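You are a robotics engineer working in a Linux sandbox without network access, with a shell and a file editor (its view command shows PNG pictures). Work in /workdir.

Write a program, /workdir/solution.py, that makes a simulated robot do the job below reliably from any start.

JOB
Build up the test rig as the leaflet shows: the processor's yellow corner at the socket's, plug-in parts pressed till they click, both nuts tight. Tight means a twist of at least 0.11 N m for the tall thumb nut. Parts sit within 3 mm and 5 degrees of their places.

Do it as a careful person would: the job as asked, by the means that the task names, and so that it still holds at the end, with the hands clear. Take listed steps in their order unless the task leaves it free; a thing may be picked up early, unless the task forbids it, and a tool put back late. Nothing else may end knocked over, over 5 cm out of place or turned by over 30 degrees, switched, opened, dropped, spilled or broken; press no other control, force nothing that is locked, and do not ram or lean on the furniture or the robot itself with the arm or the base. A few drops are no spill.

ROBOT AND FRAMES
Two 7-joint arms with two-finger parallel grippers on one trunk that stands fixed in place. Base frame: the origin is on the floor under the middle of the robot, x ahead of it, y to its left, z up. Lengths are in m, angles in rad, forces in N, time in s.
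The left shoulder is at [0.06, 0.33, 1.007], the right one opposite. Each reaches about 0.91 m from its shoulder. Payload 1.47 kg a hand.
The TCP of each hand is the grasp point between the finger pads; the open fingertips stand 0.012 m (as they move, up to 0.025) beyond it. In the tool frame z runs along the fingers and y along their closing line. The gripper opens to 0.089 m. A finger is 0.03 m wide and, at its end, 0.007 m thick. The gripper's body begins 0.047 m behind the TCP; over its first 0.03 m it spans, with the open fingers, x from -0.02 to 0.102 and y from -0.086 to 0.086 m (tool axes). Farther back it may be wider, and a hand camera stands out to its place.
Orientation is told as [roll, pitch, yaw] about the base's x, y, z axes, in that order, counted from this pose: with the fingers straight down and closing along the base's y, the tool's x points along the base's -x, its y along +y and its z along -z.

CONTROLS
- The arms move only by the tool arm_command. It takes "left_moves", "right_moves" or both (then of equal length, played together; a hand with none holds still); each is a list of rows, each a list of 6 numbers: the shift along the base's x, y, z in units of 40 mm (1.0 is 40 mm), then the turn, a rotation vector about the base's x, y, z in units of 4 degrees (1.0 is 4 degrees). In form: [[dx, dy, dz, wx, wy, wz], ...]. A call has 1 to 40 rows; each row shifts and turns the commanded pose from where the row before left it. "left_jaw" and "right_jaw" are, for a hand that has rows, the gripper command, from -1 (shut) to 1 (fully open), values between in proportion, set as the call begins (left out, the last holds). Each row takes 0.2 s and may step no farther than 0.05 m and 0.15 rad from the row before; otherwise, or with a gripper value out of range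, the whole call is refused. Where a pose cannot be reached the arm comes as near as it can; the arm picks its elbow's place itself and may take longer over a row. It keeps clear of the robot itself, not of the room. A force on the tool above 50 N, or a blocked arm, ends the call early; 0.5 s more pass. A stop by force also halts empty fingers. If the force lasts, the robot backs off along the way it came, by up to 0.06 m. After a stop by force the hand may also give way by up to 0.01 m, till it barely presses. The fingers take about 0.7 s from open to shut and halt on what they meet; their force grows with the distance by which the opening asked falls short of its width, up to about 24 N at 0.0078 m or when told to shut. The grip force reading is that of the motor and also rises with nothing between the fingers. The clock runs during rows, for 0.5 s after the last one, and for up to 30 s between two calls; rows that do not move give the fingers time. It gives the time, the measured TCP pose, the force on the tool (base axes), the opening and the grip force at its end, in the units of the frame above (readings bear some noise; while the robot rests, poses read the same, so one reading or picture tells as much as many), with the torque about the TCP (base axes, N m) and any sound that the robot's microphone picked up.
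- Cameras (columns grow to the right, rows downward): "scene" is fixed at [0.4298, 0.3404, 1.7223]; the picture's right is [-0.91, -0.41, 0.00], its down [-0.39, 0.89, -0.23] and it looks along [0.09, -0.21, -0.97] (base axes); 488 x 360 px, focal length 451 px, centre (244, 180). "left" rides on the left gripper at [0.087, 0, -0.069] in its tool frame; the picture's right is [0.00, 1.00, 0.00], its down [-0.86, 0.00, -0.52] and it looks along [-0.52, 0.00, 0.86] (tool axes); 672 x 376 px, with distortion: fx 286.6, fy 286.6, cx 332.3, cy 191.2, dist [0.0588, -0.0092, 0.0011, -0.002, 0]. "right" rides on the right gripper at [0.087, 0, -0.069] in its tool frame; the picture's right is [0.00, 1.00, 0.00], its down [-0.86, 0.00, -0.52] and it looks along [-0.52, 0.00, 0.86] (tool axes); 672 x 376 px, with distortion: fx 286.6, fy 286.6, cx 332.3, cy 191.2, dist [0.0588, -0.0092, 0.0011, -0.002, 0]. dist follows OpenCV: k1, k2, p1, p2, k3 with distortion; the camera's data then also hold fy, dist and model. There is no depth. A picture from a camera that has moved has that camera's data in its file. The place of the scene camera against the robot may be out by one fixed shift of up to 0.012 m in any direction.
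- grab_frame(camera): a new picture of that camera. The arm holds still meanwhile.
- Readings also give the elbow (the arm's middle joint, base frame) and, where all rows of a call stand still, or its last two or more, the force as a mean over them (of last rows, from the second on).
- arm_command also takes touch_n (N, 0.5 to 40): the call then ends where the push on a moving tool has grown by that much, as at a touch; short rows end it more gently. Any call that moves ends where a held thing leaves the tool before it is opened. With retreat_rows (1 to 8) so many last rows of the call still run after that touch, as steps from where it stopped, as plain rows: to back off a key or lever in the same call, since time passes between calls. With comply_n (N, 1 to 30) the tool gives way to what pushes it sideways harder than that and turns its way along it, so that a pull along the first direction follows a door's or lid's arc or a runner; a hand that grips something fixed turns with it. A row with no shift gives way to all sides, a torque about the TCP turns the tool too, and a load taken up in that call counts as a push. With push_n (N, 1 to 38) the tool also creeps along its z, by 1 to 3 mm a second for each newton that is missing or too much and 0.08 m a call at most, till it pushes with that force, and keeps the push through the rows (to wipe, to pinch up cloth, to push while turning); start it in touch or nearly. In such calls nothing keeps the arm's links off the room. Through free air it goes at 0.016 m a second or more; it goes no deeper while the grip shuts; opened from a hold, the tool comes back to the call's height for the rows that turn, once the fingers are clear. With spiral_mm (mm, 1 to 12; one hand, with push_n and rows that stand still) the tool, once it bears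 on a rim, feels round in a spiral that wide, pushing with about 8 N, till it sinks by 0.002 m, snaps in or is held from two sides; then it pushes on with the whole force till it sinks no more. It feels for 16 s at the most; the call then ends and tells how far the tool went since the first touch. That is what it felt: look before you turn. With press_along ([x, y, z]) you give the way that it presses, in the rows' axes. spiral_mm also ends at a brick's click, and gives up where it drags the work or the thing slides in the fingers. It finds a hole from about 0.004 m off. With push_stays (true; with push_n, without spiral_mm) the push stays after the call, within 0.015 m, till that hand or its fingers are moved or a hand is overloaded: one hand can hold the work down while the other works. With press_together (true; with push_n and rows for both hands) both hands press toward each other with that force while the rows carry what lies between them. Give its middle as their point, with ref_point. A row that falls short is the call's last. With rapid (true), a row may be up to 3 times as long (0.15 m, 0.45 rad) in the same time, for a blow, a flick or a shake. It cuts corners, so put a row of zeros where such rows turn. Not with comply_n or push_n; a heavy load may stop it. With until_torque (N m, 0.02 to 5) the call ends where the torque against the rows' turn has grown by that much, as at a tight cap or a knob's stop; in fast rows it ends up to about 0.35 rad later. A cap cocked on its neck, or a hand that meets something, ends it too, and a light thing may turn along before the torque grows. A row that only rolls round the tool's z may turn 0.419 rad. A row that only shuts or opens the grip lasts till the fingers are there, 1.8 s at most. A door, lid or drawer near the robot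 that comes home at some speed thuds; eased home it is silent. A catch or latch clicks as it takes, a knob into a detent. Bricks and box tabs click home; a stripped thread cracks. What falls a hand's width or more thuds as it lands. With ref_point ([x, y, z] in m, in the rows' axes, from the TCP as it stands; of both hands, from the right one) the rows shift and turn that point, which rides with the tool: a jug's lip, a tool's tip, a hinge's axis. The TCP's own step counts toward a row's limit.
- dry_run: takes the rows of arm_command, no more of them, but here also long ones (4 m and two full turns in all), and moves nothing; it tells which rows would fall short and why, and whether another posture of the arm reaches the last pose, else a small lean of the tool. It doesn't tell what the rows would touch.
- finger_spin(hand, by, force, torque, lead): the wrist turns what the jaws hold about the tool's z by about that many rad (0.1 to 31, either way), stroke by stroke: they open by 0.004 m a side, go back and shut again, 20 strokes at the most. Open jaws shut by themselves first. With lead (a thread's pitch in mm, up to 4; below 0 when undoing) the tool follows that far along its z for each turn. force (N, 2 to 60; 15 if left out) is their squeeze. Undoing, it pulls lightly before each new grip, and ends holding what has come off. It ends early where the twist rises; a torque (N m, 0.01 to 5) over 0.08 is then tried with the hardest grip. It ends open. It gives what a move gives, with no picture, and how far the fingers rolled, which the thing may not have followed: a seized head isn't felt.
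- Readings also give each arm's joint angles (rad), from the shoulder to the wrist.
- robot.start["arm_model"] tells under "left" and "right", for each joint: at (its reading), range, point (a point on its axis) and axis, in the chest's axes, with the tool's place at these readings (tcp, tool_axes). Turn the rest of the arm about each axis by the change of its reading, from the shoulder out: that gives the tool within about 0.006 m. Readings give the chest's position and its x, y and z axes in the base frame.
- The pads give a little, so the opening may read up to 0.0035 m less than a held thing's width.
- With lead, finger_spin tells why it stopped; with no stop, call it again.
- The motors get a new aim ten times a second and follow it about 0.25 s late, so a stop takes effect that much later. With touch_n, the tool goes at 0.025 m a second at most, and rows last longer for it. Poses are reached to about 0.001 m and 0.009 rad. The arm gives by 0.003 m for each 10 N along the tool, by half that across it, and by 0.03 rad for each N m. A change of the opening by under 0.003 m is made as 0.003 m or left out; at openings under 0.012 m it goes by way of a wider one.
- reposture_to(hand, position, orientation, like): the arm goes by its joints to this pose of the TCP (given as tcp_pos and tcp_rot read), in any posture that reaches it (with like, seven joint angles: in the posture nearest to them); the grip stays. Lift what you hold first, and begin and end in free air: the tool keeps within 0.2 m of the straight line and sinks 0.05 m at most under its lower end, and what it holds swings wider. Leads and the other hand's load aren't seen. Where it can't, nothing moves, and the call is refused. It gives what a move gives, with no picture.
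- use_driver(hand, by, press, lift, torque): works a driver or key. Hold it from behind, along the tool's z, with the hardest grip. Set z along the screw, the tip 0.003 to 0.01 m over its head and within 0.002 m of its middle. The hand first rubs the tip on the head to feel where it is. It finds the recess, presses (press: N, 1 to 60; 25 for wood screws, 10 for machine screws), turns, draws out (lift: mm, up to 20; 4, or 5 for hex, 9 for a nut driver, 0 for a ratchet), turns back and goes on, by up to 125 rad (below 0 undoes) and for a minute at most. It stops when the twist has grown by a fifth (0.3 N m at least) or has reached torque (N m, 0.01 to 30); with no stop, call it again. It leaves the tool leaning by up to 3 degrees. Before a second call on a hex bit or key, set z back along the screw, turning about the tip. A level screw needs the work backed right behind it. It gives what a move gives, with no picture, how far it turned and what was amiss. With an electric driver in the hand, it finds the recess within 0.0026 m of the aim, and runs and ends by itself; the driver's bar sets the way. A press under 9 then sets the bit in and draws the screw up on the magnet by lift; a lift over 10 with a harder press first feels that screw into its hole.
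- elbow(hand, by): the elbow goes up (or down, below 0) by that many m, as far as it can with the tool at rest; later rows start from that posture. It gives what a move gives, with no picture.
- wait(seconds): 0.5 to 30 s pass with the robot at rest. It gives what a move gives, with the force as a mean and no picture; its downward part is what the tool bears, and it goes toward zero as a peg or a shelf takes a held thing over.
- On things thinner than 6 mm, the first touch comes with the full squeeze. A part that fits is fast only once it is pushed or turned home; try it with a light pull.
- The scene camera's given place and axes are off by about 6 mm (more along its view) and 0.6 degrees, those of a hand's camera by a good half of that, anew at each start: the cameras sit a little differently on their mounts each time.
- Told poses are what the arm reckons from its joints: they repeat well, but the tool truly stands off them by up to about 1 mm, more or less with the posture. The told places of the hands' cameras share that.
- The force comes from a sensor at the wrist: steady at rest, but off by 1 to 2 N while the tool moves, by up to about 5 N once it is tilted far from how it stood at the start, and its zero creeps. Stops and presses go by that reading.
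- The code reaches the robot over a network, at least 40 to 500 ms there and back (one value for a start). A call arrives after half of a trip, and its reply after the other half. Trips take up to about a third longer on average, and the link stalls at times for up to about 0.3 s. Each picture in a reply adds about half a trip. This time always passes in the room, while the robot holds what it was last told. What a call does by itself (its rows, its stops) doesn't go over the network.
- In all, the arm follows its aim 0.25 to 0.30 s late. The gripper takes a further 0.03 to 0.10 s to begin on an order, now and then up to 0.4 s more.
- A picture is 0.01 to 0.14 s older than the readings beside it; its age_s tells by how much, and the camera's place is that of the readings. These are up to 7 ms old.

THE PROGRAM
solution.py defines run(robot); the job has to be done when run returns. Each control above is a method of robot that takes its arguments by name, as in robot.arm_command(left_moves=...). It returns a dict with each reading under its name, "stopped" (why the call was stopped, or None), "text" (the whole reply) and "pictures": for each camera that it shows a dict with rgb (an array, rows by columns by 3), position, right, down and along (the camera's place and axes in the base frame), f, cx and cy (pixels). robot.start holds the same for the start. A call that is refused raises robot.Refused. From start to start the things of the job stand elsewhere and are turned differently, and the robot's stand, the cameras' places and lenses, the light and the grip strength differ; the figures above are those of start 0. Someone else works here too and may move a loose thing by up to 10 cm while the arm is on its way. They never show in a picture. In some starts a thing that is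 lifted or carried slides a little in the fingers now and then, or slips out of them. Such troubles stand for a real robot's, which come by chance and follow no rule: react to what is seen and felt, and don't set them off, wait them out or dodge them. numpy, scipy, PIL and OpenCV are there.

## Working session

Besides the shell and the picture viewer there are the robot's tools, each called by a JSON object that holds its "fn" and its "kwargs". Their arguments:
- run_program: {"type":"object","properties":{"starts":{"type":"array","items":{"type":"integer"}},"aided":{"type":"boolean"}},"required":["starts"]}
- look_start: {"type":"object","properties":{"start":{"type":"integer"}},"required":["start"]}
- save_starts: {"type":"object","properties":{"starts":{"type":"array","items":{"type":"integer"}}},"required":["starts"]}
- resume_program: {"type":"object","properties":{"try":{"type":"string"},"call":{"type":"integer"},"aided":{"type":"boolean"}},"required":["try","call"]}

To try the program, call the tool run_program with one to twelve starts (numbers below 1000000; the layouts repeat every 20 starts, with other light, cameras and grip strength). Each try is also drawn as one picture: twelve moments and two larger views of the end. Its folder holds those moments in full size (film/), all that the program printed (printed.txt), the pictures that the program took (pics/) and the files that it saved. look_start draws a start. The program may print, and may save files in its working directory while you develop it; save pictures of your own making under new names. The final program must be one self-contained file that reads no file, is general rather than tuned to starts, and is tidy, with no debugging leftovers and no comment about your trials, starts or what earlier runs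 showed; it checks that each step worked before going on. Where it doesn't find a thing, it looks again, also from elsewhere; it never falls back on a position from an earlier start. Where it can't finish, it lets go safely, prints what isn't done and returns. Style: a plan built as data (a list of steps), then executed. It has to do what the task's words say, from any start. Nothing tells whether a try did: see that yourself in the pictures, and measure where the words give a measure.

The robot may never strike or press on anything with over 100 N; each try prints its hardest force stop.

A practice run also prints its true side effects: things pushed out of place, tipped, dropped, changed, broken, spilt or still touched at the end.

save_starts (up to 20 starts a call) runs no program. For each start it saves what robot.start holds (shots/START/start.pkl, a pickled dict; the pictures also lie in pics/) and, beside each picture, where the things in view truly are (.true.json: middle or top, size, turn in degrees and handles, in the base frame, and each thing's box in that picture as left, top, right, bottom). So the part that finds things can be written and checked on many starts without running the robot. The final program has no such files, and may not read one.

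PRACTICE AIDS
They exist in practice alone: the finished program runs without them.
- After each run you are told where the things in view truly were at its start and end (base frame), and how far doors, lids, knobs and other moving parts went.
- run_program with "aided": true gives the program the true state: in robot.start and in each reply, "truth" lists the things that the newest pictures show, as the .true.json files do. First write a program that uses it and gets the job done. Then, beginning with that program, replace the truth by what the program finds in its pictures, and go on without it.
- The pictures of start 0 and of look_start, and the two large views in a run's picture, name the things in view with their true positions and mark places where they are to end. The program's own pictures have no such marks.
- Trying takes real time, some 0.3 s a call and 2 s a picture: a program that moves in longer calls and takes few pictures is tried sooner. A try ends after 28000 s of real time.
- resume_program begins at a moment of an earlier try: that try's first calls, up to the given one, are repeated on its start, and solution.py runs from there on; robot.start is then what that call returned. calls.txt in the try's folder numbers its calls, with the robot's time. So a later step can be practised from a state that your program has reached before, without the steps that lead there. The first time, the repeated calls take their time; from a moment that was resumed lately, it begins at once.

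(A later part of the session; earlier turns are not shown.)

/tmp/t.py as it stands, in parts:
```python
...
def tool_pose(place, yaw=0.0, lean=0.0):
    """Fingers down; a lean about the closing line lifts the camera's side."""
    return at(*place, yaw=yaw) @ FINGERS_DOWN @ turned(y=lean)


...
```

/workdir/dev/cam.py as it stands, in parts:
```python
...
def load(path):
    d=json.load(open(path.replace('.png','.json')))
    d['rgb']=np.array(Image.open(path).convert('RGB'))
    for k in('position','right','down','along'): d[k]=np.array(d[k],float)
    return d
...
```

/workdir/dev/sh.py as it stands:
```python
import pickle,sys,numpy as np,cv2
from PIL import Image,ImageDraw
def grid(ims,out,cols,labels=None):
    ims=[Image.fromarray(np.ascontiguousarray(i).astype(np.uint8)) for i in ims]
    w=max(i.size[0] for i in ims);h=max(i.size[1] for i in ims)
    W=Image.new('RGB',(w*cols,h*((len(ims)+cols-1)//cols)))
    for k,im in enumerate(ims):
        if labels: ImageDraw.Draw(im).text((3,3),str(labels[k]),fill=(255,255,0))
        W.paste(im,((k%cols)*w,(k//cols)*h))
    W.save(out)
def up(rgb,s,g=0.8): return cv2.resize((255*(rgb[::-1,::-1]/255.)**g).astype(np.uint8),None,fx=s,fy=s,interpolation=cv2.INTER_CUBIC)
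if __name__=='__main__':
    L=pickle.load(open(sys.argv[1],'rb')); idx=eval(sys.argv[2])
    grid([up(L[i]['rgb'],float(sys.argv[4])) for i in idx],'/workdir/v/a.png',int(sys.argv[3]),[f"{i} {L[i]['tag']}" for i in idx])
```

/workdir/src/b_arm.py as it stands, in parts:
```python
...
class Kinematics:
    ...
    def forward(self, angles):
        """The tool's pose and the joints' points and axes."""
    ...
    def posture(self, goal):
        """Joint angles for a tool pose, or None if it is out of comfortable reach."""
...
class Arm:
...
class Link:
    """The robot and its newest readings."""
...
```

```bash
cd /workdir && cat src/c_shapes.py src/d_models.py
```

```text
# ---------------------------------------------------------------- shapes


class Prism:
    """A convex outline, listed anticlockwise, drawn out along x, y or z."""

    def __init__(self, outline, span, colour, axis=2):
        order = np.roll([0, 1, 2], axis + 1)
        outline = np.array(outline, float)
        count = len(outline)
        sides = np.roll(outline, -1, 0) - outline
        outward = np.c_[sides[:, 1], -sides[:, 0], np.zeros(count)] / np.hypot(*sides.T)[:, None]
        self.colour = np.array(colour, float)
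        self.corners = np.vstack([np.c_[outline, np.full(count, end)] for end in span])[:, order]
        self.normals = np.vstack([outward, -UP, UP])[:, order]
        self.offsets = (self.normals @ self.corners.T).max(1)
        self.edges = []  # two corners and the two faces that meet there
        for k in range(count):
            after = (k + 1) % count
            self.edges += [(k, after, k, count), (k + count, after + count, k, count + 1),
                           (k, k + count, k, (k - 1) % count)]


def box(xs, ys, zs, colour):
    return Prism([(xs[0], ys[0]), (xs[1], ys[0]), (xs[1], ys[1]), (xs[0], ys[1])], zs, colour)


def block(x, y, size_x, size_y, zs, colour):
    return box((x - size_x / 2, x + size_x / 2), (y - size_y / 2, y + size_y / 2), zs, colour)


def disc(a, b, diameter, span, colour, axis=2, sides=16):
    angles = (np.arange(sides) + 0.5) * 2 * np.pi / sides
    radius = diameter / (1 + np.cos(np.pi / sides))
    return Prism(np.c_[a + radius * np.cos(angles), b + radius * np.sin(angles)], span, colour, axis)


def rim(x, y, size_x, size_y, wall, zs, colour):
    return [prism for side in (-0.5, 0.5) for prism in (
        block(x + side * (size_x - wall), y, wall, size_y, zs, colour),
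        block(x, y + side * (size_y - wall), size_x, wall, zs, colour))]


class Shape:
    """Prisms, with points strewn along their edges."""

    def __init__(self, prisms, spacing=1.5, shades=(), side_light=0.55):
        self.prisms = [*prisms, *shades]  # shades only darken; they have no edges
        self.side_light = side_light
        corners = np.vstack([prism.corners for prism in prisms])
        self.low, self.high = corners.min(0), corners.max(0)
        self.middle = (self.low + self.high) / 2
        self.corners = np.array([(x, y, z) for x in (self.low[0], self.high[0])
                                 for y in (self.low[1], self.high[1]) for z in (self.low[2], self.high[2])])
        samples = []
        for prism in prisms:
            for a, b, first, second in prism.edges:
                run = prism.corners[b] - prism.corners[a]
                count = int(length(run) / spacing + 0.7)
                samples += [(prism.corners[a] + run * (k + 0.5) / count, run / length(run),
                             prism.normals[first], prism.normals[second]) for k in range(count)]
        self.points, self.tangents, *self.faces = np.array(samples).transpose(1, 0, 2)


@dataclass(eq=False)
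class Thing:
    name: str
    shape: Shape
    pose: np.ndarray = None

    @property
    def middle(self):
        return apply(self.pose, self.shape.middle)


# ---------------------------------------------------------------- models

FINGER_GREY = (45, 45, 45)


def finger_plate(half, end, ys):
    outline = [(end, 2.5 - half), (end, half - 2.5), (end - 2.5, half), (-40, half), (-40, -half), (end - 2.5, -half)]
    return Prism(outline, ys, FINGER_GREY, axis=1)


FINGER = Shape([finger_plate(15.8, 0.2, (2, 7)), finger_plate(15.1, -0.8, (0.2, 2)),
                Prism([(-8, -4.5), (-8, 4.5), (-11, 7.3), (-45, 7.3), (-45, -7.3), (-11, -4.5)], (7, 14), FINGER_GREY, axis=1)])
KNUCKLE = Shape([Prism([(3, -42), (3, -75), (48, -75), (19, -42), (11, -39)], (-15, 15), FINGER_GREY, axis=0)])


def finger_reach(opening):
    """How far the fingertips stand beyond the TCP."""
    return np.sqrt(50 ** 2 - (opening / 2 - 10.7) ** 2) - 24.9


def fingers(tool, opening):
    """Both fingers, then both knuckles."""
    return [Thing("finger", shape, tool @ turned(z=turn) @ at(0, opening / 2, finger_reach(opening)))
            for shape in (FINGER, KNUCKLE) for turn in (0, 180)]


BLACK, HOLE, WHITE, STEEL = (68, 70, 74), (15, 15, 18), (228, 226, 220), (165, 165, 167)
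YELLOW, BRASS, PINK, POCKET = (230, 188, 68), (195, 158, 64), (178, 134, 148), (135, 98, 110)
BOARD_TOP = 17.4


def slot(x, y, size_x, size_y, top, colour, inside):
    return [block(x, y, size_x, size_y, (BOARD_TOP, top), colour),
            block(x, y, size_x - 4.2, size_y - 4.2, (top, top + 0.1), inside)]


def seat_rim(x, y, size_x, size_y):
    return [*rim(x, y, size_x, size_y, 2.3, (BOARD_TOP, 20.5), (40, 40, 44)),
            block(x, y, size_x - 2, size_y - 2, (BOARD_TOP, 18.6), (72, 73, 78))]


def socket_corner(sx, sy):
    colour = YELLOW if (sx, sy) == (-1, 1) else WHITE
    return [block(-36 + 22.25 * sx, 12 + 18 * sy, 3.1, 11.6, (22.3, 25.6), colour),
            block(-36 + 18 * sx, 12 + 22.25 * sy, 11.6, 3.1, (22.3, 25.6), colour)]


SIGNS = [(-1, -1), (-1, 1), (1, -1), (1, 1)]
RIG = Shape([
    block(0, 0, 236, 210, (0, 6.7), (85, 89, 98)), block(0, 0, 220.4, 190, (16, BOARD_TOP), (60, 84, 68)),
    *[disc(105 * sx, 90 * sy, 5.1, (BOARD_TOP, 18.7), WHITE, sides=8) for sx, sy in SIGNS],
    block(-36, 12, 48.8, 48.8, (BOARD_TOP, 22.3), WHITE), block(-36, 12, 35.7, 35.7, (22.3, 22.4), (95, 85, 70)),
    *[prism for signs in SIGNS for prism in socket_corner(*signs)],
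    *[prism for y in (-30, 54) for prism in (disc(-36, y, 8.5, (BOARD_TOP, 26.4), STEEL, sides=6),
                                              disc(-36, y, 3.9, (26.4, 39), STEEL, sides=8))],
    *seat_rim(15, 12, 16.7, 52.7), *seat_rim(55, -22, 32.8, 32.8),
    *slot(99, 18, 8, 91.4, 27.9, WHITE, (130, 130, 120)), *slot(60, 54, 8, 28, 27.9, WHITE, (130, 130, 120)),
    *slot(66, -73, 8, 26.4, 25.9, BLACK, HOLE),
    *slot(-30, -62, 139.8, 8, 25.9, BLACK, HOLE), *slot(-30, -84, 139.8, 8, 25.9, BLACK, HOLE),
    *slot(-96, 72, 9, 16.4, 26.8, BLACK, HOLE), *slot(-96, 38, 10.8, 14.4, 26.8, (195, 82, 80), (80, 18, 18)),
    *slot(-96, 3, 9, 22.4, 26.8, (126, 88, 162), (45, 20, 65)),
    *slot(-96, -36, 9, 19.4, 26.8, (75, 115, 205), (20, 35, 80)),
    *[block(x, 87, 17.1, 15, (BOARD_TOP, 30.5), (170, 170, 175)) for x in range(-61, 12, 24)],
    *[disc(31, y, 4.8, (BOARD_TOP, 23.7), (122, 122, 126), sides=8) for y in range(7, 71, 9)]], 2.5, side_light=0.33)

HOLDER = Shape([block(0, 0, 289.2, 159, (0, 8), PINK), *[block(*pocket, (8, 14.2), POCKET) for pocket in (
    (-120.3, 43, 10.6, 19.2), (-120.3, -37, 12.2, 17.3), (-70.3, 43, 10.7, 25.2), (-70.3, -37, 10.7, 22.3),
    (-20.1, 0, 10.1, 142.7), (21.9, 0, 10.1, 142.7), (68.1, -47, 10.1, 29.3), (68.1, 38, 10.1, 30.9),
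    (120, 6, 10.1, 94.5))]], 2.5, side_light=0.45)
TRAY = Shape([box((-36.5, 37), (-103, 27.2), (0, 8), PINK), block(0, 0, 36.5, 36.5, (8, 18), PINK)], 2.5, side_light=0.4)

LONG_SINK = Shape([block(0, 0, 11.8, 48.2, (0, 3.6), BRASS),
                   *[block(0, 3.9 * k, 11.8, 1.4, (3.6, 18), BRASS) for k in range(-6, 7)]],
                  shades=[block(0, 0, 2, 46, (3.6, 14), (40, 28, 8))], side_light=0.45)
SQUARE_SINK = Shape([block(0, 0, 28, 28, (0, 2.8), (35, 75, 145)),
                     *[block(x, y, 1.8, 1.8, (2.8, 14.8), (70, 135, 225))
                       for x in np.linspace(-13.15, 13.15, 8) for y in np.linspace(-13.15, 13.15, 8)]], 2.0, side_light=0.3)
PROCESSOR = Shape([block(0, 0, 40.3, 40.3, (0, 2.5), (55, 85, 64)), block(0, 0, 35.4, 35.4, (2.5, 4.6), (175, 175, 175)),
                   Prism([(-17.1, 17.1), (-17.1, 5.2), (-5.2, 17.1)], (4.6, 4.7), YELLOW)])
COOLER = Shape([block(0, 0, 19.3, 103.5, (0, 2.8), (215, 215, 215)), block(0, 0, 55, 55, (0, 20), (155, 155, 158)),
                *[disc(0, y, 6.6, (2.8, 2.9), (80, 80, 80), sides=12) for y in (-42, 42)],
                *rim(0, 0, 55.2, 55.2, 2.2, (20, 23.7), (65, 65, 70))])
NUT = Shape([disc(0, 0, 12.7, (0, 22.7), (200, 120, 42)), disc(0, 0, 17.8, (22.7, 32.7), (190, 148, 58)),
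             disc(0, 0, 5.1, (32.7, 32.8), (25, 15, 5), sides=8)], 1.2)
FAN = Shape([Prism([(25, -22.2), (25, 22.2), (22.2, 25), (-22.2, 25), (-25, 22.2), (-25, -22.2), (-22.2, -25), (22.2, -25)],
                   (0, 11.5), (64, 63, 64)),
             disc(0, 0, 20.1, (11.5, 11.6), (195, 120, 82)), disc(0, 0, 16, (11.5, 11.65), (66, 65, 68)),
             *[disc(20.2 * sx, 20.2 * sy, 2.7, (11.5, 11.6), HOLE, sides=8) for sx, sy in SIGNS]],
            shades=[disc(0, 0, 44, (11.5, 11.55), (115, 62, 34))])
MEMORY = Shape([block(0, 0, 1.4, 133, (0, 8), (40, 40, 40)), block(0, 0, 5.7, 132.4, (7.2, 34), (195, 45, 45)),
                *[block(0, 58.3 - 6 * k, 6.6, 3.1, (22.4, 34.1), (84, 70, 72)) for k in range(5)]])
BEEPER = Shape([block(0, 0, 2.5, 10, (0, 8), (30, 30, 30)), disc(0, 0, 13.2, (8, 21.3), (57, 57, 61)),
                disc(0, 0, 2.1, (21.3, 21.4), WHITE, sides=8)], 1.2)
STARTER = Shape([block(0, 0, 4, 7.5, (0, 8), (30, 30, 30)), block(0, 0, 13.9, 13.9, (8, 19.4), (222, 212, 207)),
                 disc(0, 0, 9.5, (19.4, 22.3), (228, 82, 78))], 1.2)
DISPLAY = Shape([block(0, 0, 2.5, 16, (0, 8), (30, 30, 30)), block(0, 0, 1.7, 25.6, (7.5, 34.6), (106, 70, 145)),
                 box((-4.9, -0.8), (-9.7, 9.7), (14.3, 29.4), (55, 60, 62))], 1.2)
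CLOCK = Shape([block(0, 0, 2.5, 13, (0, 8), (30, 30, 30)), block(0, 0, 1.7, 23.7, (7.3, 35.4), (80, 100, 180)),
               disc(0, 22, 19.4, (-5, -1.7), (205, 175, 182), axis=0)], 1.2)
GRAPHICS = Shape([block(0, 0, 1.6, 85, (0, 8), (70, 70, 75)), box((-0.8, 0.8), (-74.6, 61.9), (7.7, 64.2), (72, 70, 74)),
                  box((-11.9, 3.1), (61.7, 62.4), (8.4, 69.3), STEEL), box((-4.8, -0.8), (-65.4, 47.8), (14, 59.7), (175, 177, 182)),
                  box((-11.8, -4.8), (-67.5, 49.8), (11.1, 59.9), (80, 82, 92)),
                  disc(-10.9, 35.7, 42.6, (-11.9, -11.8), (30, 30, 32), axis=0),
                  disc(-10.9, 35.7, 15.5, (-12, -11.8), (80, 160, 100), axis=0)], 2.0)
NETWORK = Shape([block(0, 0, 1.6, 21.5, (0, 9), (68, 108, 76)), box((-0.8, 0.8), (-36, 25.9), (8.2, 52.2), (68, 108, 76)),
                 box((-12.9, 3.3), (25.9, 26.5), (8.6, 59.9), STEEL), box((-12.8, -0.8), (8, 25.9), (22.5, 37.6), STEEL),
                 box((-1.9, -0.8), (-18.4, -4.1), (21.9, 35.2), (55, 55, 58))])
FLASH = Shape([block(0, 0, 1.4, 20, (0, 7), (30, 30, 30)), block(0, 0, 4.6, 21.5, (7, 80), (222, 122, 48)),
               block(-2.35, 0, 0.1, 15.7, (20.5, 72.1), (50, 50, 55))])
```

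```bash
cd /workdir && cat src/e_vision.py src/f_search.py
```

```text
# ---------------------------------------------------------------- vision

TABLE_GREY = 160.0  # pictures are scaled so that the bare table has this value
SHADED_TABLE = (138.0, 138.0, 138.0)
DIM_BRIGHTNESS = (np.eye(3) - 0.5 / 3).astype(np.float32)  # shadows change brightness more than hue


class View:
    """One picture, with its lens and the camera's pose."""

    def __init__(self, picture, tool, opening, mount, balance):
        self.tool, self.pose, self.fingers = tool, tool @ mount, fingers(tool, opening)
        self.image = picture["rgb"].astype(np.float32) * np.float32(balance)
        self.unhidden = None
        self.size = np.array(self.image.shape[1::-1])
        self.focal = picture["f"]
        self.lens = np.array([[self.focal, 0, picture["cx"]], [0, picture.get("fy", self.focal), picture["cy"]], [0, 0, 1]])
        self.distortion = np.array(picture.get("dist", np.zeros(5)), float)

    def project(self, points):
        """Pixels of points; those that are far outside the picture get -1000."""
        x, y, z = np.moveaxis(apply(inverse(self.pose), points), -1, 0)
        outside = (z < 10) | (np.hypot(x, y) > 1.6 * z)
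        z = np.where(outside, 1e6, z)
        x, y = x / z, y / z
        k1, k2, p1, p2, _ = self.distortion
        r2 = x * x + y * y
        radial = 1 + r2 * (k1 + k2 * r2)
        flat = np.stack([x * radial + 2 * p1 * x * y + p2 * (r2 + 2 * x * x),
                         y * radial + 2 * p2 * x * y + p1 * (r2 + 2 * y * y)], -1)
        return np.where(outside[..., None], -1000, flat * self.lens.diagonal()[:2] + self.lens[:2, 2])

    def inside(self, pixels, margin=0):
        return ((pixels >= margin) & (pixels <= self.size - 1 - margin)).all(-1)

    def shows(self, pixels):
        """Which pixels are in the picture and not hidden by the fingers."""
        if self.unhidden is None:
            coarse = np.stack(np.meshgrid(*[np.arange(1.5, size, 4) for size in self.size]), -1)
            self.unhidden = cv2.erode(np.float32(self.render(coarse, self.fingers)[2] < 0), np.ones((5, 5)))
        return cv2.remap(self.unhidden, np.float32((pixels - 1.5) / 4), None, cv2.INTER_LINEAR) > 0.99

    def sample(self, pixels):
        return cv2.remap(self.image, pixels.astype(np.float32), None, cv2.INTER_LINEAR,
                         borderMode=cv2.BORDER_REPLICATE)

    def render(self, pixels, things):
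        """Colour, depth and index of the thing that each pixel should show (-1 for the table)."""
        layout = pixels.shape[:-1]
        flat = cv2.undistortPoints(pixels.reshape(-1, 1, 2).astype(float), self.lens, self.distortion)[:, 0]
        rays = np.c_[flat, np.ones(len(flat))]
        colour = np.tile(SHADED_TABLE, (len(rays), 1))
        depth, owner = np.full(len(rays), 1e4), np.full(len(rays), -1)
        for index, thing in enumerate(things):
            to_camera = inverse(self.pose) @ thing.pose
            near = self._covered(flat, apply(to_camera, thing.shape.corners))
            if not len(near):
                continue
            eye, near_flat = inverse(to_camera)[:3, 3], flat[near]
            for prism in thing.shape.prisms:
                tried = near[self._covered(near_flat, apply(to_camera, prism.corners))]
                if not len(tried):
                    continue
                slope = rays[tried] @ (to_camera[:3, :3] @ prism.normals.T) + 1e-12
                reach = (prism.offsets - prism.normals @ eye) / slope
                entries = np.where(slope < 0, reach, -np.inf)
                entry = entries.max(1)
                hit = (entry > 0) & (entry < np.where(slope > 0, reach, np.inf).min(1)) & (entry < depth[tried])
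                light = np.interp(prism.normals @ thing.pose[2, :3], (0, 1), (thing.shape.side_light, 1))
                colour[tried[hit]] = light[entries[hit].argmax(1), None] * prism.colour
                depth[tried[hit]], owner[tried[hit]] = entry[hit], index
        return colour.reshape(*layout, 3), depth.reshape(layout), owner.reshape(layout)

    @staticmethod
    def _covered(flat, corners):
        if corners[:, 2].min() < 1:
            return np.arange(len(flat) if corners[:, 2].max() > 1 else 0)
        seen = corners[:, :2] / corners[:, 2:]
        (left, top), (right, bottom) = seen.min(0), seen.max(0)
        return np.flatnonzero((flat[:, 0] >= left) & (flat[:, 0] <= right) & (flat[:, 1] >= top) & (flat[:, 1] <= bottom))


class Edges:
    """A thing's visible edge points in one view, and how well each matches at shifts across its edge."""

    PROFILE = np.arange(-4.75, 5, 0.5)  # pixels across an edge
    BLUR = np.exp(-0.5 * (np.arange(-2, 2.1, 0.5) / 0.85) ** 2)

    def __init__(self, view, thing, others, reach):
        shape, scene = thing.shape, [thing, *others, *view.fingers]
        to_eye = apply(inverse(thing.pose), view.pose[:3, 3]) - shape.points
        points = apply(thing.pose, shape.points)
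        pixels = view.project(points)
        along = view.project(apply(thing.pose, shape.points + 0.1 * shape.tangents)) - pixels
        depths = apply(inverse(view.pose), points)[:, 2]
        facing = np.maximum(*[(to_eye * normals).sum(1) for normals in shape.faces]) > 0
        chosen = np.flatnonzero(facing & view.inside(pixels, 6) & (np.hypot(*along.T) * depths > 0.025 * view.focal))
        self.view, self.points = view, points[:0]
        if len(chosen):
            chosen = chosen[view.render(pixels[chosen], scene)[1] > depths[chosen] - 0.3]
        if not len(chosen):
            return
        pixels, along = pixels[chosen], along[chosen] / np.hypot(*along[chosen].T)[:, None]
        across = along[:, ::-1] * (1, -1)
        drawn, _, owner = view.render(pixels[:, None] + across[:, None] * self.PROFILE[:, None], scene)
        middle = len(self.PROFILE) // 2
        clear = (np.linalg.norm(drawn[:, middle] - drawn[:, middle - 1], axis=1) > 18) & (owner <= len(others)).all(1)
        self.chosen, self.points, self.pixels, self.across = chosen[clear], points[chosen[clear]], pixels[clear], across[clear]
        if len(self.points):
            self._match(drawn[clear], along[clear], reach)

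    def _match(self, drawn, along, reach):
        windows = np.lib.stride_tricks.sliding_window_view
        expected = windows(drawn @ DIM_BRIGHTNESS, len(self.BLUR), 1) @ (self.BLUR / self.BLUR.sum())
        expected -= expected.mean(1, keepdims=True)
        width, steps = expected.shape[1], int(2 * reach) + 1
        offsets = (np.arange(width + 2 * steps) - (width - 1) / 2 - steps) * 0.5
        line = self.pixels[:, None] + self.across[:, None] * offsets[:, None]
        seen = np.mean([self.view.sample(line + k * along[:, None]) for k in (-1, 0, 1)], 0) @ DIM_BRIGHTNESS
        seen = windows(seen, width, 1)
        seen = seen - seen.mean(-1, keepdims=True)
        energy = (expected ** 2).sum((1, 2))[:, None]
        self.scores = np.einsum("nskw,nwk->ns", seen, expected) / np.sqrt(
            energy * ((seen ** 2).sum((2, 3)) + 0.03 * energy + 3 * width * 1.2 ** 2))
        self.shifts = np.arange(-steps, steps + 1) * 0.5
        before, here, after = self.scores[:, :-2], self.scores[:, 1:-1], self.scores[:, 2:]
        self.strengths = np.where((here > before) & (here >= after), np.clip((here - 0.5) / 0.4, 0, 1) ** 2, 0)
        self.peaks = self.shifts[1:-1] + 0.25 * (after - before) / np.maximum(2 * here - before - after, 1e-6)

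    def travel(self, motion):
        """How many pixels across their edges a motion takes the points."""
        return ((self.view.project(apply(motion, self.points)) - self.pixels) * self.across).sum(-1)

    def pull(self, moved, width):
        """For each point, the way left to the matching peaks near it, and their weight."""
        ways = self.peaks - moved[:, None]
        weights = self.strengths * np.exp(-0.5 * (ways / width) ** 2)
        total = weights.sum(1) + 1e-9
        return (weights * ways).sum(1) / total, total / (total + 0.15) * weights.max(1) ** 0.25


@dataclass
class Fit:
    motion: np.ndarray  # takes the things to where they are seen
    change: np.ndarray  # the same as a twist of the frame that the fit went by
    information: np.ndarray  # on that twist
    quality: float  # how well the edges in view match, 0 to 1
    count: int  # how many edge points are in view

    def move(self, things):
        for thing in things:
            thing.pose = self.motion @ thing.pose


def moved(things, motion):
    return [Thing(thing.name, thing.shape, motion @ thing.pose) for thing in things]


def fit(things, views, others, spread, about=None, reaches=(6, 3, 2)):
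    """Moves a rigid group onto its edges in the views, with six spreads (mm, degrees) as the prior.

    The spreads are counted in the frame `about`, by default the base's axes at the first thing's middle.
    """
    about = at(*things[0].middle) if about is None else about
    prior = np.diag(1 / (np.array(spread) * (1, 1, 1, DEG, DEG, DEG)) ** 2)
    nudges = np.diag([0.01] * 3 + [1e-4] * 3)
    six, information = np.zeros(6), np.zeros((6, 6))
    for reach in reaches:
        drawn_at = about @ twist(six)
        group = moved(things, drawn_at @ inverse(about))
        sets = [Edges(view, thing, [other for other in (*group, *others) if other is not thing], reach)
                for view in views for thing in group]
        sets = [edges for edges in sets if len(edges.points)]
        if not sets:
            return Fit(np.eye(4), np.zeros(6), np.zeros((6, 6)), 0.0, 0)

        def travels(change):
            return [edges.travel(about @ twist(change) @ inverse(drawn_at)) for edges in sets]

        jacobian = np.array([np.concatenate(travels(six + nudge)) / nudge.max() for nudge in nudges]).T
        for width in np.geomspace(0.6 * reach, 0.6, 8):
            ways, weights = np.hstack([edges.pull(gone, width) for edges, gone in zip(sets, travels(six))])
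            weights /= 0.8 ** 2 * max(1, len(weights) / 300)
            information = jacobian.T * weights @ jacobian
            six = six + np.linalg.solve(information + prior, jacobian.T @ (weights * ways) - prior @ six)
    matches = np.concatenate([(edges.scores * (np.abs(edges.shifts - gone[:, None]) < 0.8)).max(1)
                              for edges, gone in zip(sets, travels(six))])
    quality = float(np.clip((matches - 0.3) / 0.5, 0, 1).mean())
    return Fit(about @ twist(six) @ inverse(about), six, information, quality, len(matches))


# ---------------------------------------------------------------- searching the table

CELL = 2.0
AREA = np.array([(160.0, -460.0), (960.0, 560.0)])
CELLS = np.stack(np.meshgrid(*[np.arange(*AREA[:, k], CELL) for k in (0, 1)], indexing="ij"), -1)


def white_balance(picture):
    """Gains that make the table, the commonest light grey in a picture, neutral."""
    colours = cv2.blur(picture["rgb"], (5, 5)).reshape(-1, 3).astype(np.float32) + 1
    hues = np.log(colours) - np.log(colours).mean(1, keepdims=True)
    light = colours.mean(1) > 0.6 * np.median(colours)
    hue = np.zeros(3)
    for width in (0.12, 0.06, 0.03, 0.03):
        table = light & (np.abs(hues - hue).max(1) < width)
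        if table.sum() > 100:
            hue = np.median(hues[table], 0)
    return TABLE_GREY / np.exp(hue) / np.median(colours[table].mean(1) if table.any() else TABLE_GREY)


def contrast(colours):
    """How colours differ from the table's, in brightness and in two kinds of hue."""
    logs = np.log((colours + 25) / (TABLE_GREY + 25))
    return (logs @ np.array([(0.2, 0.2, 0.2), (1.4, -1.4, 0), (0.6, 0.6, -1.2)]).T).astype(np.float32)


def mosaic(views, height):
    """The contrast seen from straight above at one height over the table, and where anything was seen."""
    points = np.dstack([CELLS, np.full(CELLS.shape[:2], TABLE_Z + height)])
    total, weights = np.zeros(points.shape, np.float32), np.zeros(points.shape[:2], np.float32)
    for view in views:
        pixels = view.project(points)
        rays = view.pose[:3, 3] - points
        distances = np.linalg.norm(rays, axis=2)
        weight = (rays[..., 2] / distances) ** 14 * (300 / distances) ** 2 * view.shows(pixels)
        total += weight[..., None] * contrast(view.sample(pixels))
        weights += weight
    return total / (weights[..., None] + 1e-12), weights > 1e-4


def top_view(things):
    """The contrast that things show from above, round the base's origin, and which cells they and their border cover."""
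    outlines = [(apply(thing.pose, prism.corners), prism.colour) for thing in things for prism in thing.shape.prisms]
    half = int(max(np.hypot(*corners[:, :2].T).max() for corners, _ in outlines) / CELL) + 5
    canvas = np.full((4 * (2 * half + 1),) * 2 + (4,), (*SHADED_TABLE, 0), np.float32)
    for corners, colour in sorted(outlines, key=lambda outline: outline[0][:, 2].max()):
        pixels = np.round((corners[:, 1::-1] / CELL + half + 0.5) * 4 - 0.5).astype(np.int32)
        cv2.fillConvexPoly(canvas, cv2.convexHull(pixels), (*colour, 1))
    canvas = cv2.resize(canvas, (2 * half + 1,) * 2, interpolation=cv2.INTER_AREA)
    return contrast(canvas[..., :3]), cv2.dilate(np.float32(canvas[..., 3] > 0.2), np.ones((7, 7)))


def sharpened(contrasts):
    """Contrasts with their grain smoothed and the broad shadows and glare taken out."""
    contrasts = cv2.GaussianBlur(contrasts, (0, 0), 0.8)
    contrasts[..., 0] = 1.5 * (contrasts[..., 0] - 0.75 * cv2.GaussianBlur(contrasts[..., 0], (0, 0), 6))
    return contrasts


def sightings(things, views, yaw_range, count, allowed=True):
    """The best matches for a group of things that is given about the base's origin, as (match, pose of that origin)."""
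    corners = apply(things[0].pose, things[0].shape.corners)
    seen = sharpened(mosaic(views, 0.6 * corners[:, 2].max())[0])
    energy = (seen ** 2).sum(2)
    best, best_yaw = np.full(energy.shape, -1.0), np.zeros(energy.shape)
    step = np.clip(6 / np.hypot(*corners[:, :2].T).max() / DEG, 6, 20)
    for yaw in np.linspace(0, yaw_range, int(np.ceil(yaw_range / step)), endpoint=False):
        drawn, cover = top_view(moved(things, at(yaw=yaw)))
        drawn = sharpened(drawn) * cover[..., None]
        shared = sum(cv2.filter2D(seen[..., k], -1, drawn[..., k], borderType=cv2.BORDER_CONSTANT) for k in range(3))
        match = 2 * shared / (cv2.filter2D(energy, -1, cover, borderType=cv2.BORDER_CONSTANT) + (drawn ** 2).sum())
        best_yaw[match > best] = yaw
        best = np.maximum(best, match)
    best, found = np.where(allowed, best, -1), []
    for _ in range(count):
        cell = np.unravel_index(best.argmax(), best.shape)
        found.append((best[cell], at(*CELLS[cell], TABLE_Z, best_yaw[cell])))
        best[np.linalg.norm(CELLS - CELLS[cell], axis=2) < 0.3 * CELL * len(cover)] = -1
    return found


def best_views(views, place, count=2):
    """The views that show a place nearest and most nearly from above."""
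    def worth(view):
        ray = view.pose[:3, 3] - place
        return ray[2] / length(ray) ** 2 * view.shows(view.project(place[None, None])).item()

    return [view for view in sorted(views, key=worth, reverse=True)[:count] if worth(view) > 0]


def search(things, views, others, yaw_range=360, allowed=True):
    """Where on the table a group given about the base's origin is seen, and how surely (0 to 1)."""
    results = [(0.0, None)]
    for match, origin in sightings(things, views, yaw_range, 4, allowed):
        if match > max(0.25, max(result[0] for result in results)):
            group = moved(things, origin)
            seen = fit(group, best_views(views, group[0].middle), others, (6, 6, 0.01, 0.01, 0.01, 6), reaches=(7, 4, 2))
            results.append((match * seen.quality, seen.motion @ origin))
    return max(results, key=lambda result: result[0])
```

```bash
cd /workdir && cat dev/ld.py dev/t_det.py dev/e5.py dev/lay.py; ls runs/006_start0 runs/005_start11; cat runs/006_start0/calls.txt | head -20
```

```text
import glob,pickle,sys
for f in sorted(glob.glob('/workdir/src/[a-f]_*.py')): exec(compile(open(f).read(),f,'exec'))
from sh import grid,up
np.set_printoptions(suppress=True,precision=2,linewidth=170)
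def data5():
    L=pickle.load(open('/workdir/runs/005_start11/log.pkl','rb'));V=[]
    M={h:pickle.load(open(f'/workdir/dev/mount_{h}.pkl','rb')) for h in('left','right')};k={'left':0,'right':0}
    for p in L:
        h=p['hand'];d=M[h][0]
        if p['tag']=='rig': d=M[h][1][k[h]];k[h]+=1
        v=View(p,p['tool'],p['opening'],CAMERA_MOUNT@twist(np.r_[d[:3],d[3:]/1000]),np.array([1.06,1.02,1.005] if h=='left' else [1.04,1.037,1.05]));v.tag=p['tag'];v.tool=p['tool'];v.opening=p['opening'];v.hand=h;v.fingers=fingers(p["tool"],p["opening"]);V.append(v)
    return V
def ortho(V,T,xs,ys,z,s,gridmm=10):
    X,Y=np.meshgrid(np.arange(xs[1],xs[0],-s),np.arange(ys[1],ys[0],-s),indexing='ij')
    P=apply(T,np.stack([X,Y,np.full_like(X,z)],-1));st=[]
    for v in V:
        px=v.project(P);im=cv2.remap(v.image,px.astype(np.float32),None,cv2.INTER_CUBIC);im[~v.inside(px)]=np.nan
        im[(px[...,1]>235)&(np.abs(np.abs(px[...,0]-332)-130)<50)]=np.nan;st.append(im)
    import warnings;warnings.simplefilter('ignore')
    im=np.nan_to_num(np.nanmedian(st,0));im=np.ascontiguousarray((255*np.clip(im/255,0,1)**0.65).astype(np.uint8))
    for x in range(int(np.ceil(xs[0]/gridmm))*gridmm,int(xs[1])+1,gridmm):
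        r=int(round((xs[1]-x)/s));cv2.putText(im,str(x),(0,r-2),0,0.4,(255,255,0),1)
        for y in range(int(np.ceil(ys[0]/gridmm))*gridmm,int(ys[1])+1,gridmm):
            c=int(round((ys[1]-y)/s));cv2.circle(im,(c,r),1,(255,0,255),-1);cv2.putText(im,str(y),(c-10,10),0,0.4,(255,255,0),1)
    return im
def crops(V,c,r,n=6,size=330,g=0.65):
    out=[]
    for k,v in enumerate(V):
        p=v.project(np.array(c,float));d=length(v.pose[:3,3]-c);q=r/d*v.focal*1.15
        if not v.inside(p,q*0.4) or (p[1]>245 and abs(abs(p[0]-332)-140)<55): continue
        M=np.array([[-size/2/q,0,size/2+p[0]*size/2/q],[0,-size/2/q,size/2+p[1]*size/2/q]])
        im=cv2.warpAffine((255*(v.image/255)**g).astype(np.uint8),M,(size,size),flags=cv2.INTER_CUBIC)
        cv2.putText(im,str(k),(3,14),0,0.5,(255,255,0),1);out.append((d,im))
    out.sort(key=lambda t:t[0]);out=[o[1] for o in out[:n]]
    return out+[np.zeros((size,size,3))]*(n-len(out))
def world5():
    TP=at(379.5,183.3,740,2.31);TT=at(275,-206.8,740)
    L=[('rig',RIG,at(380.5,-30.3,740,-3.22)),('holder',HOLDER,TP),('tray',TRAY,TT),('long',LONG_SINK,at(409.46,-288.7,746,5.5)@turned(y=90)),('square',SQUARE_SINK,at(538.14,-195.5,740,-4.6)),
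    ('cpu',PROCESSOR,TT@at(0,0,18)),('cooler',COOLER,at(359.6,-214.1,740,1.33)),('nut',NUT,at(254.7,-257.6,748)),('nut2',NUT,at(293,-293.7,748)),('fan',FAN,at(475.4,-222.2,740,11.45)),
    ('m1',MEMORY,TP@at(-20,0,8)),('m2',MEMORY,TP@at(22,0,8)),('beeper',BEEPER,TP@at(-120,43,8)),('start',STARTER,TP@at(-120,-37,8)),('display',DISPLAY,TP@at(-70.2,43,8)@turned(y=-1.5)),('clock',CLOCK,TP@at(-70.2,-37,8)@turned(y=-1)),
    ('gfx',GRAPHICS,TP@at(120,6,8)@turned(y=-1.8)),('net',NETWORK,TP@at(68.2,38,8)@turned(y=-2)),('flash',FLASH,TP@at(68.2,-47,8)@turned(y=-1.7))]
    return [Thing(*l) for l in L]
from ld import *
import time
W={t.name:t for t in world5()}
def grp(base,names): return [Thing(n,W[n].shape,inverse(W[base].pose)@W[n].pose) for n in [base]+names]
G={'rig':(grp('rig',[]),360),'holder':(grp('holder','m1 m2 beeper start display clock gfx net flash'.split()),360),'tray':(grp('tray',['cpu','nut','nut2']),360),
'cooler':(grp('cooler',[]),180),'fan':(grp('fan',[]),90),'square':(grp('square',[]),90),'long':([Thing('l',LONG_SINK,at(-9,0,6)@turned(y=90))],360)}
for s in (0,4,6,9,13,17):
    L=pickle.load(open(f'../runs/006_start{s}/log.pkl','rb'))
    V=[View(p,p['tool'],p['opening'],CAMERA_MOUNT,white_balance(p)) for p in L];print(s)
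    for n,(g,y) in G.items():
        t0=time.time();q,p=search(g,V,[],y);t=time.time()-t0
        print('  ',n,round(q,2),p is not None and (p[:2,3].round(),round(heading(p),1)),round(t,1),[round(float(a),2) for a,p in sightings(g,V,y,3)] if n in('rig','cooler') else '',end='')
    print()
import pickle,time
def run(robot):
    link=Link(robot); A={s:Arm(link,s) for s in('left','right')}; log=[];t0=time.time()
    def snap(a,tag):
        p=robot.grab_frame(camera=a.side)['pictures'][a.side]
        log.append(dict(p,hand=a.side,tag=tag,tool=a.pose,opening=a.opening))
    def overhead(x,y):
        tool=tool_pose((0,0,0),180,31); return shifted(tool,np.array((x,y,1140))-(tool@CAMERA_MOUNT)[:3,3])
    try:
        for s,y in(('left',200),('right',-160)):
            a=A[s]
            if s=='left': A['right'].swing_to(tool_pose((330,-480,1000),90))
            a.swing_to(overhead(430,y)); snap(a,'survey')
            a.move(overhead(540,y),45,opening=20); a.grip(20); snap(a,'survey')
            a.move(overhead(700,y),45); snap(a,'survey')
            if s=='left': a.swing_to(tool_pose((330,480,1000),-90))
        print(link.reply['time'],time.time()-t0,t0%1000)
    finally:
        pickle.dump(log,open('log.pkl','wb'))
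import json,glob,numpy as np
np.set_printoptions(suppress=True,precision=0,linewidth=250)
def truth(s):
    T={}
    for f in sorted(glob.glob(f'/workdir/shots/{s}/pics/*.true.json')):
        for t in json.load(open(f))['things']: T[(t['name'],tuple(t['centre']))]=t
    return list(T.values())
if __name__=='__main__':
  for s in range(20):
    T=truth(s);g=lambda n:[t for t in T if t['name']==n]
    def rel(ref,names,off):
        if not ref: return 'none'
        c=np.array(ref[0]['centre'][:2])*1000;a=np.radians(ref[0]['yaw']+off);R=np.array([[np.cos(a),np.sin(a)],[-np.sin(a),np.cos(a)]])
        return f"@{c} {ref[0]['yaw']+off:.0f} "+' '.join(f"{n[:4]}{R@(np.array(t['centre'][:2])*1000-c)}{t['yaw']+off-(ref[0]['yaw']+off):.0f}" for n in names for t in g(n))
    print(s,rel(g('graphics card'),['memory module','network card','flash drive','round beeper','start module','code display','clock module'],90))
    print('   ',rel(g('test processor'),['tall thumb nut','test rig'],90), [ (t['name'][:6],t['centre'][:2],t['yaw']) for t in T if t['name'] in('processor cooler','cooler fan','square heat sink','long heat sink')])
runs/005_start11:
calls.txt
film
film.png
log.pkl
pics
printed.txt
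solution.py

runs/006_start0:
calls.txt
film
film.png
log.pkl
pics
printed.txt
solution.py
1 4.8 s reposture_to
2 8.1 s reposture_to
3 8.3 s grab_frame
4 9.9 s arm_command
5 10.9 s arm_command
6 11.1 s grab_frame
7 12.8 s arm_command
8 13.0 s grab_frame
9 15.2 s reposture_to
10 17.5 s reposture_to
11 17.7 s grab_frame
12 20.0 s arm_command
13 21.8 s arm_command
14 22.0 s grab_frame
15 24.5 s arm_command
16 24.7 s grab_frame
```

View /workdir/start0/pics/000_scene.png

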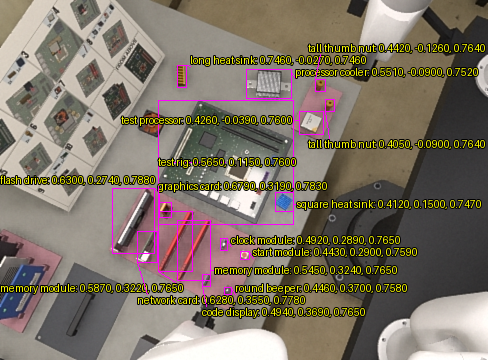

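View /workdir/v/leaflet.png

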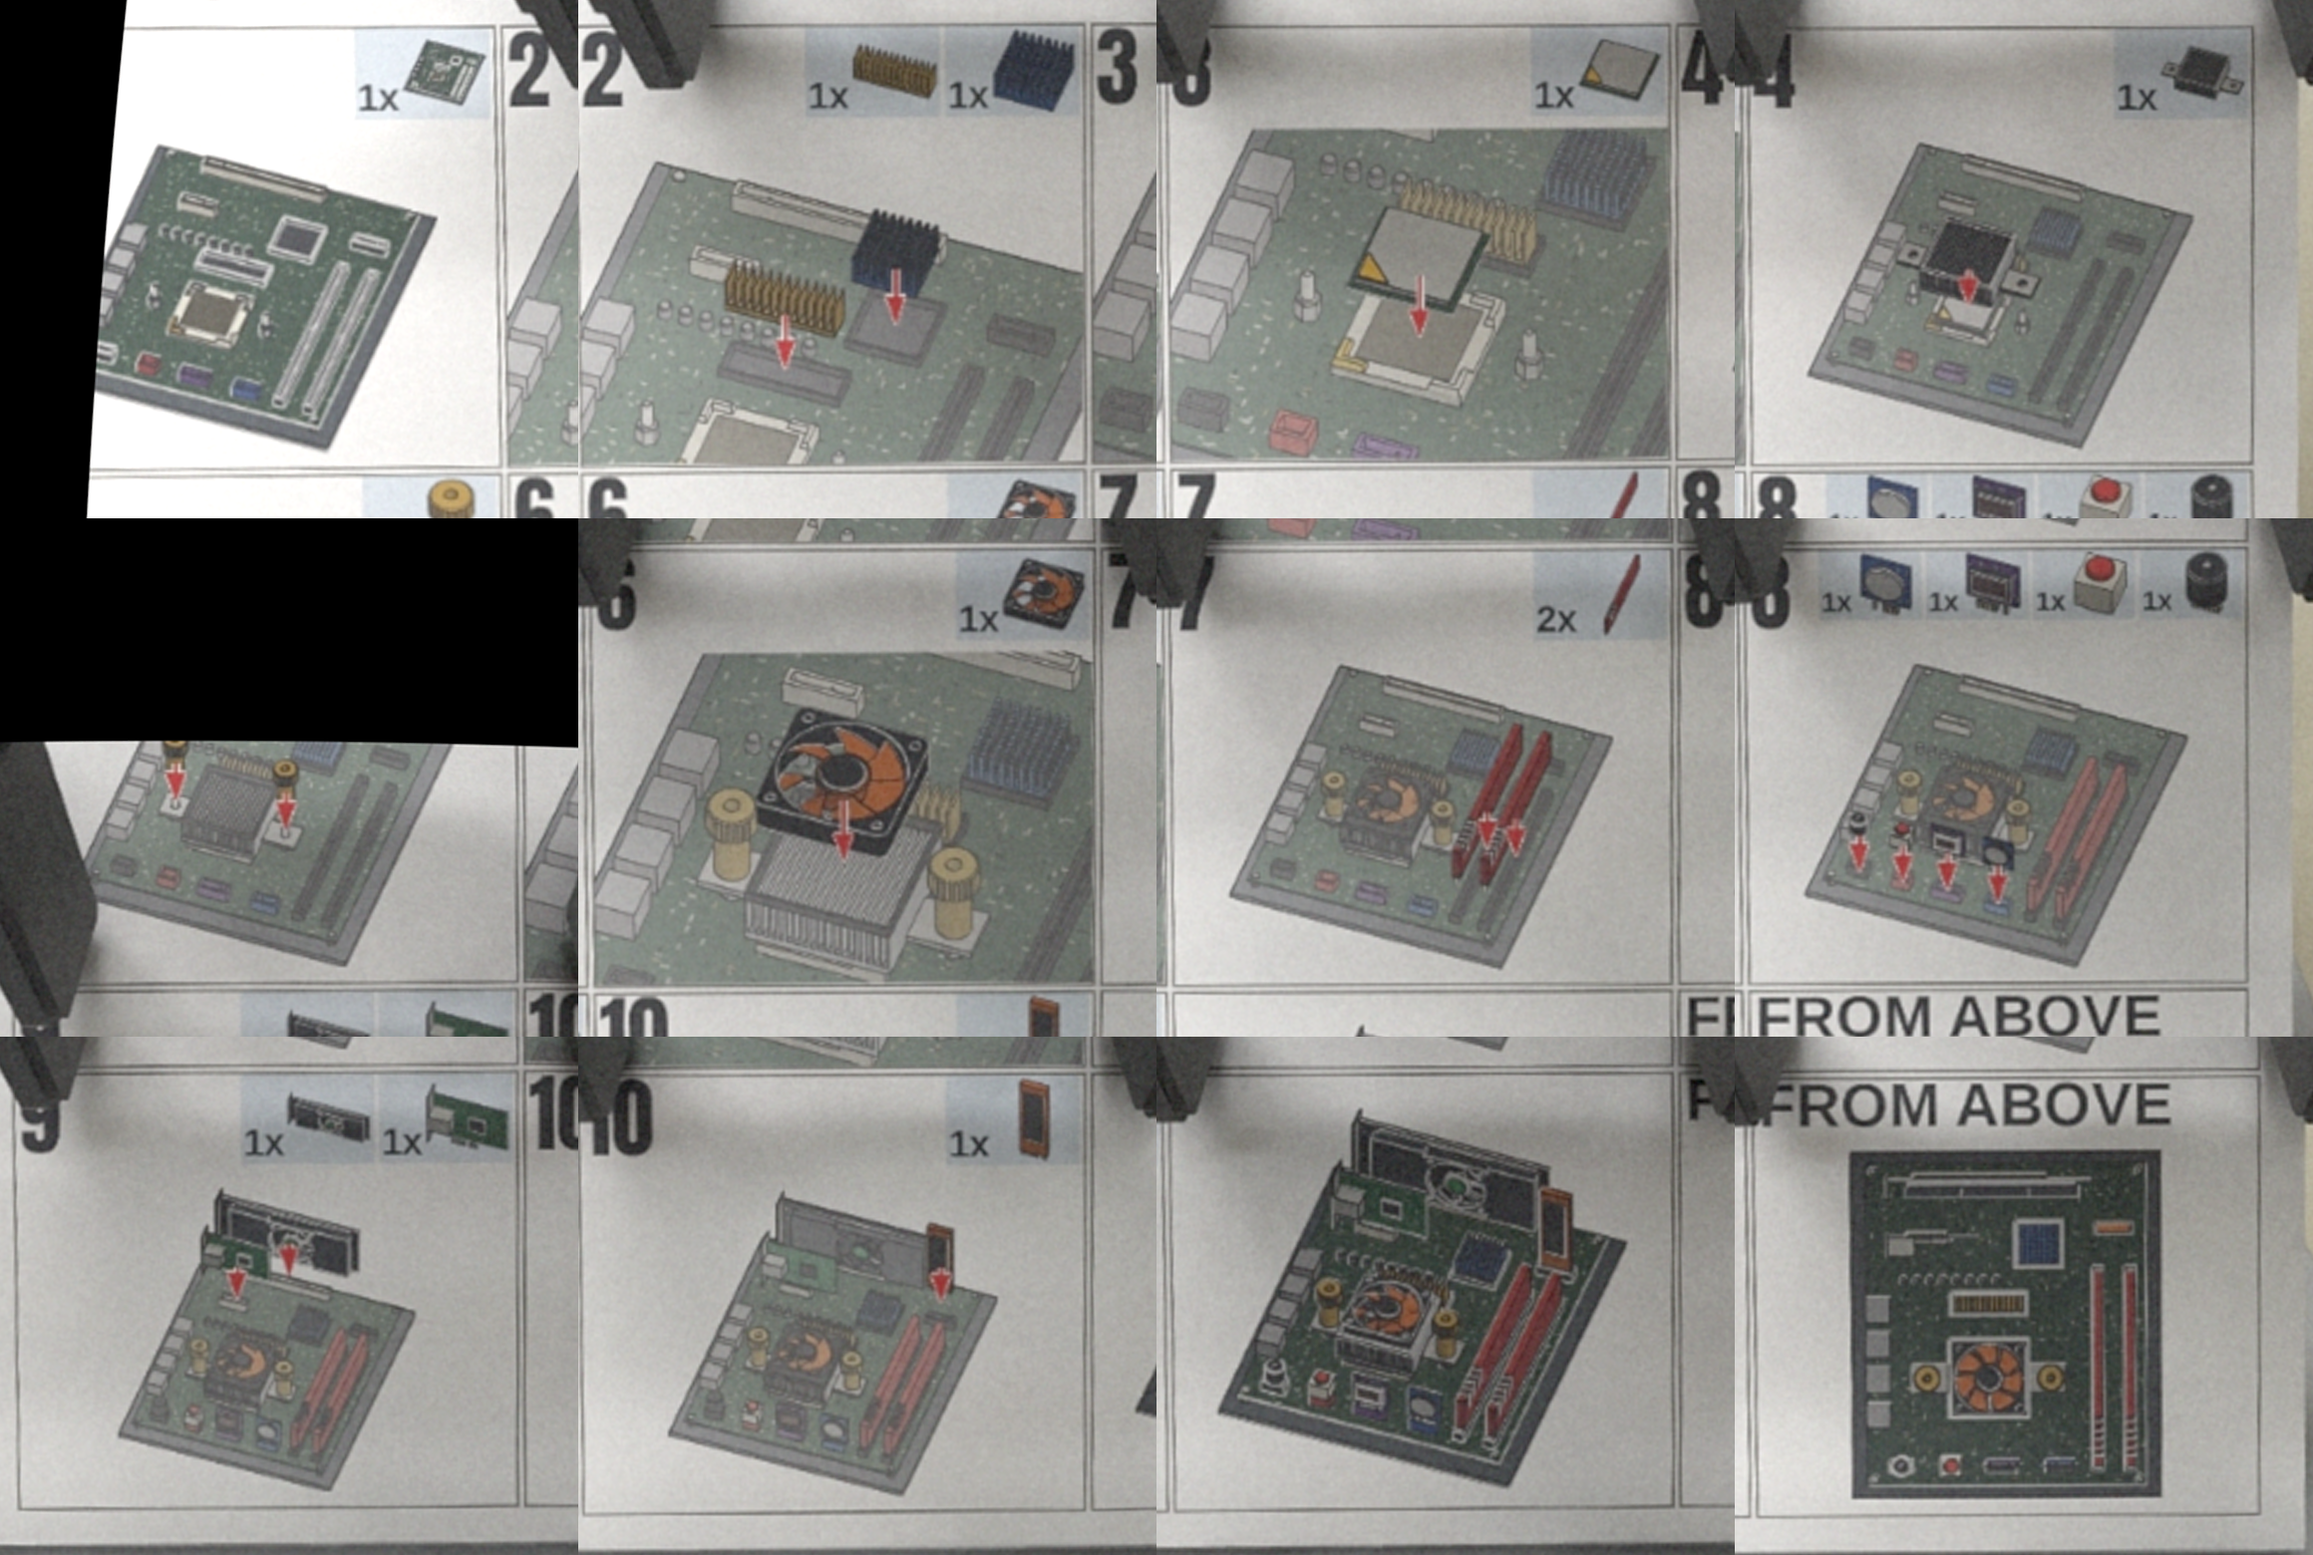

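```bash
cd /workdir/dev && df -h /workdir | tail -1 && du -sh ../runs && cat > t2.py <<'E'
from ld import *
import time
st=pickle.load(open('../shots/0/start.pkl','rb'))
class R: start=st
a=Arm(Link(R),'left');K=a.kinematics
for p,q in [((350,300,890,180,0),(680,0,890,90,0)),((300,200,890,-90,0),(700,200,890,90,0)),((330,480,1000,-90,0),(600,0,890,90,0)),((400,300,890,180,-20),(600,300,890,180,50)),((750,300,890,180,25),(400,0,890,90,0))]:
    t=time.time();A=K.posture(tool_pose(p[:3],*p[3:]));B=K.posture(tool_pose(q[:3],*q[3:]));t=time.time()-t
    if A is None or B is None: print('none',A,B);continue
    print(round(t,3),np.array([K.forward(A+(B-A)*s)[0][2,3] for s in np.linspace(0,1,7)]))
print(len(RIG.points),len(HOLDER.points),len(SQUARE_SINK.points))
print([k for k in st])
E
python t2.py
```

```text
/dev/vda        252G  1.7G   80G   3% /
204M	../runs
0.003 [890.   933.07 957.74 964.   953.05 927.26 889.97]
0.002 [889.99 923.99 944.17 950.18 942.37 921.76 889.99]
0.003 [1000.   1010.61 1009.48  996.38  971.55  935.7   890.  ]
0.005 [890.   863.73 848.91 845.07 851.42 866.85 890.  ]
0.003 [889.92 890.55 890.95 891.1  891.   890.63 890.  ]
5436 1832 2168
['stopped', 'text', 'time', 'left_tcp_pos', 'left_tcp_rot', 'left_force', 'left_wrist_torque', 'left_width', 'left_grasp_force', 'left_joint angles', 'left_elbow', 'right_tcp_pos', 'right_tcp_rot', 'right_force', 'right_wrist_torque', 'right_width', 'right_grasp_force', 'right_joint angles', 'right_elbow', 'chest position', 'chest axes', 'pictures', 'arm_model']
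```

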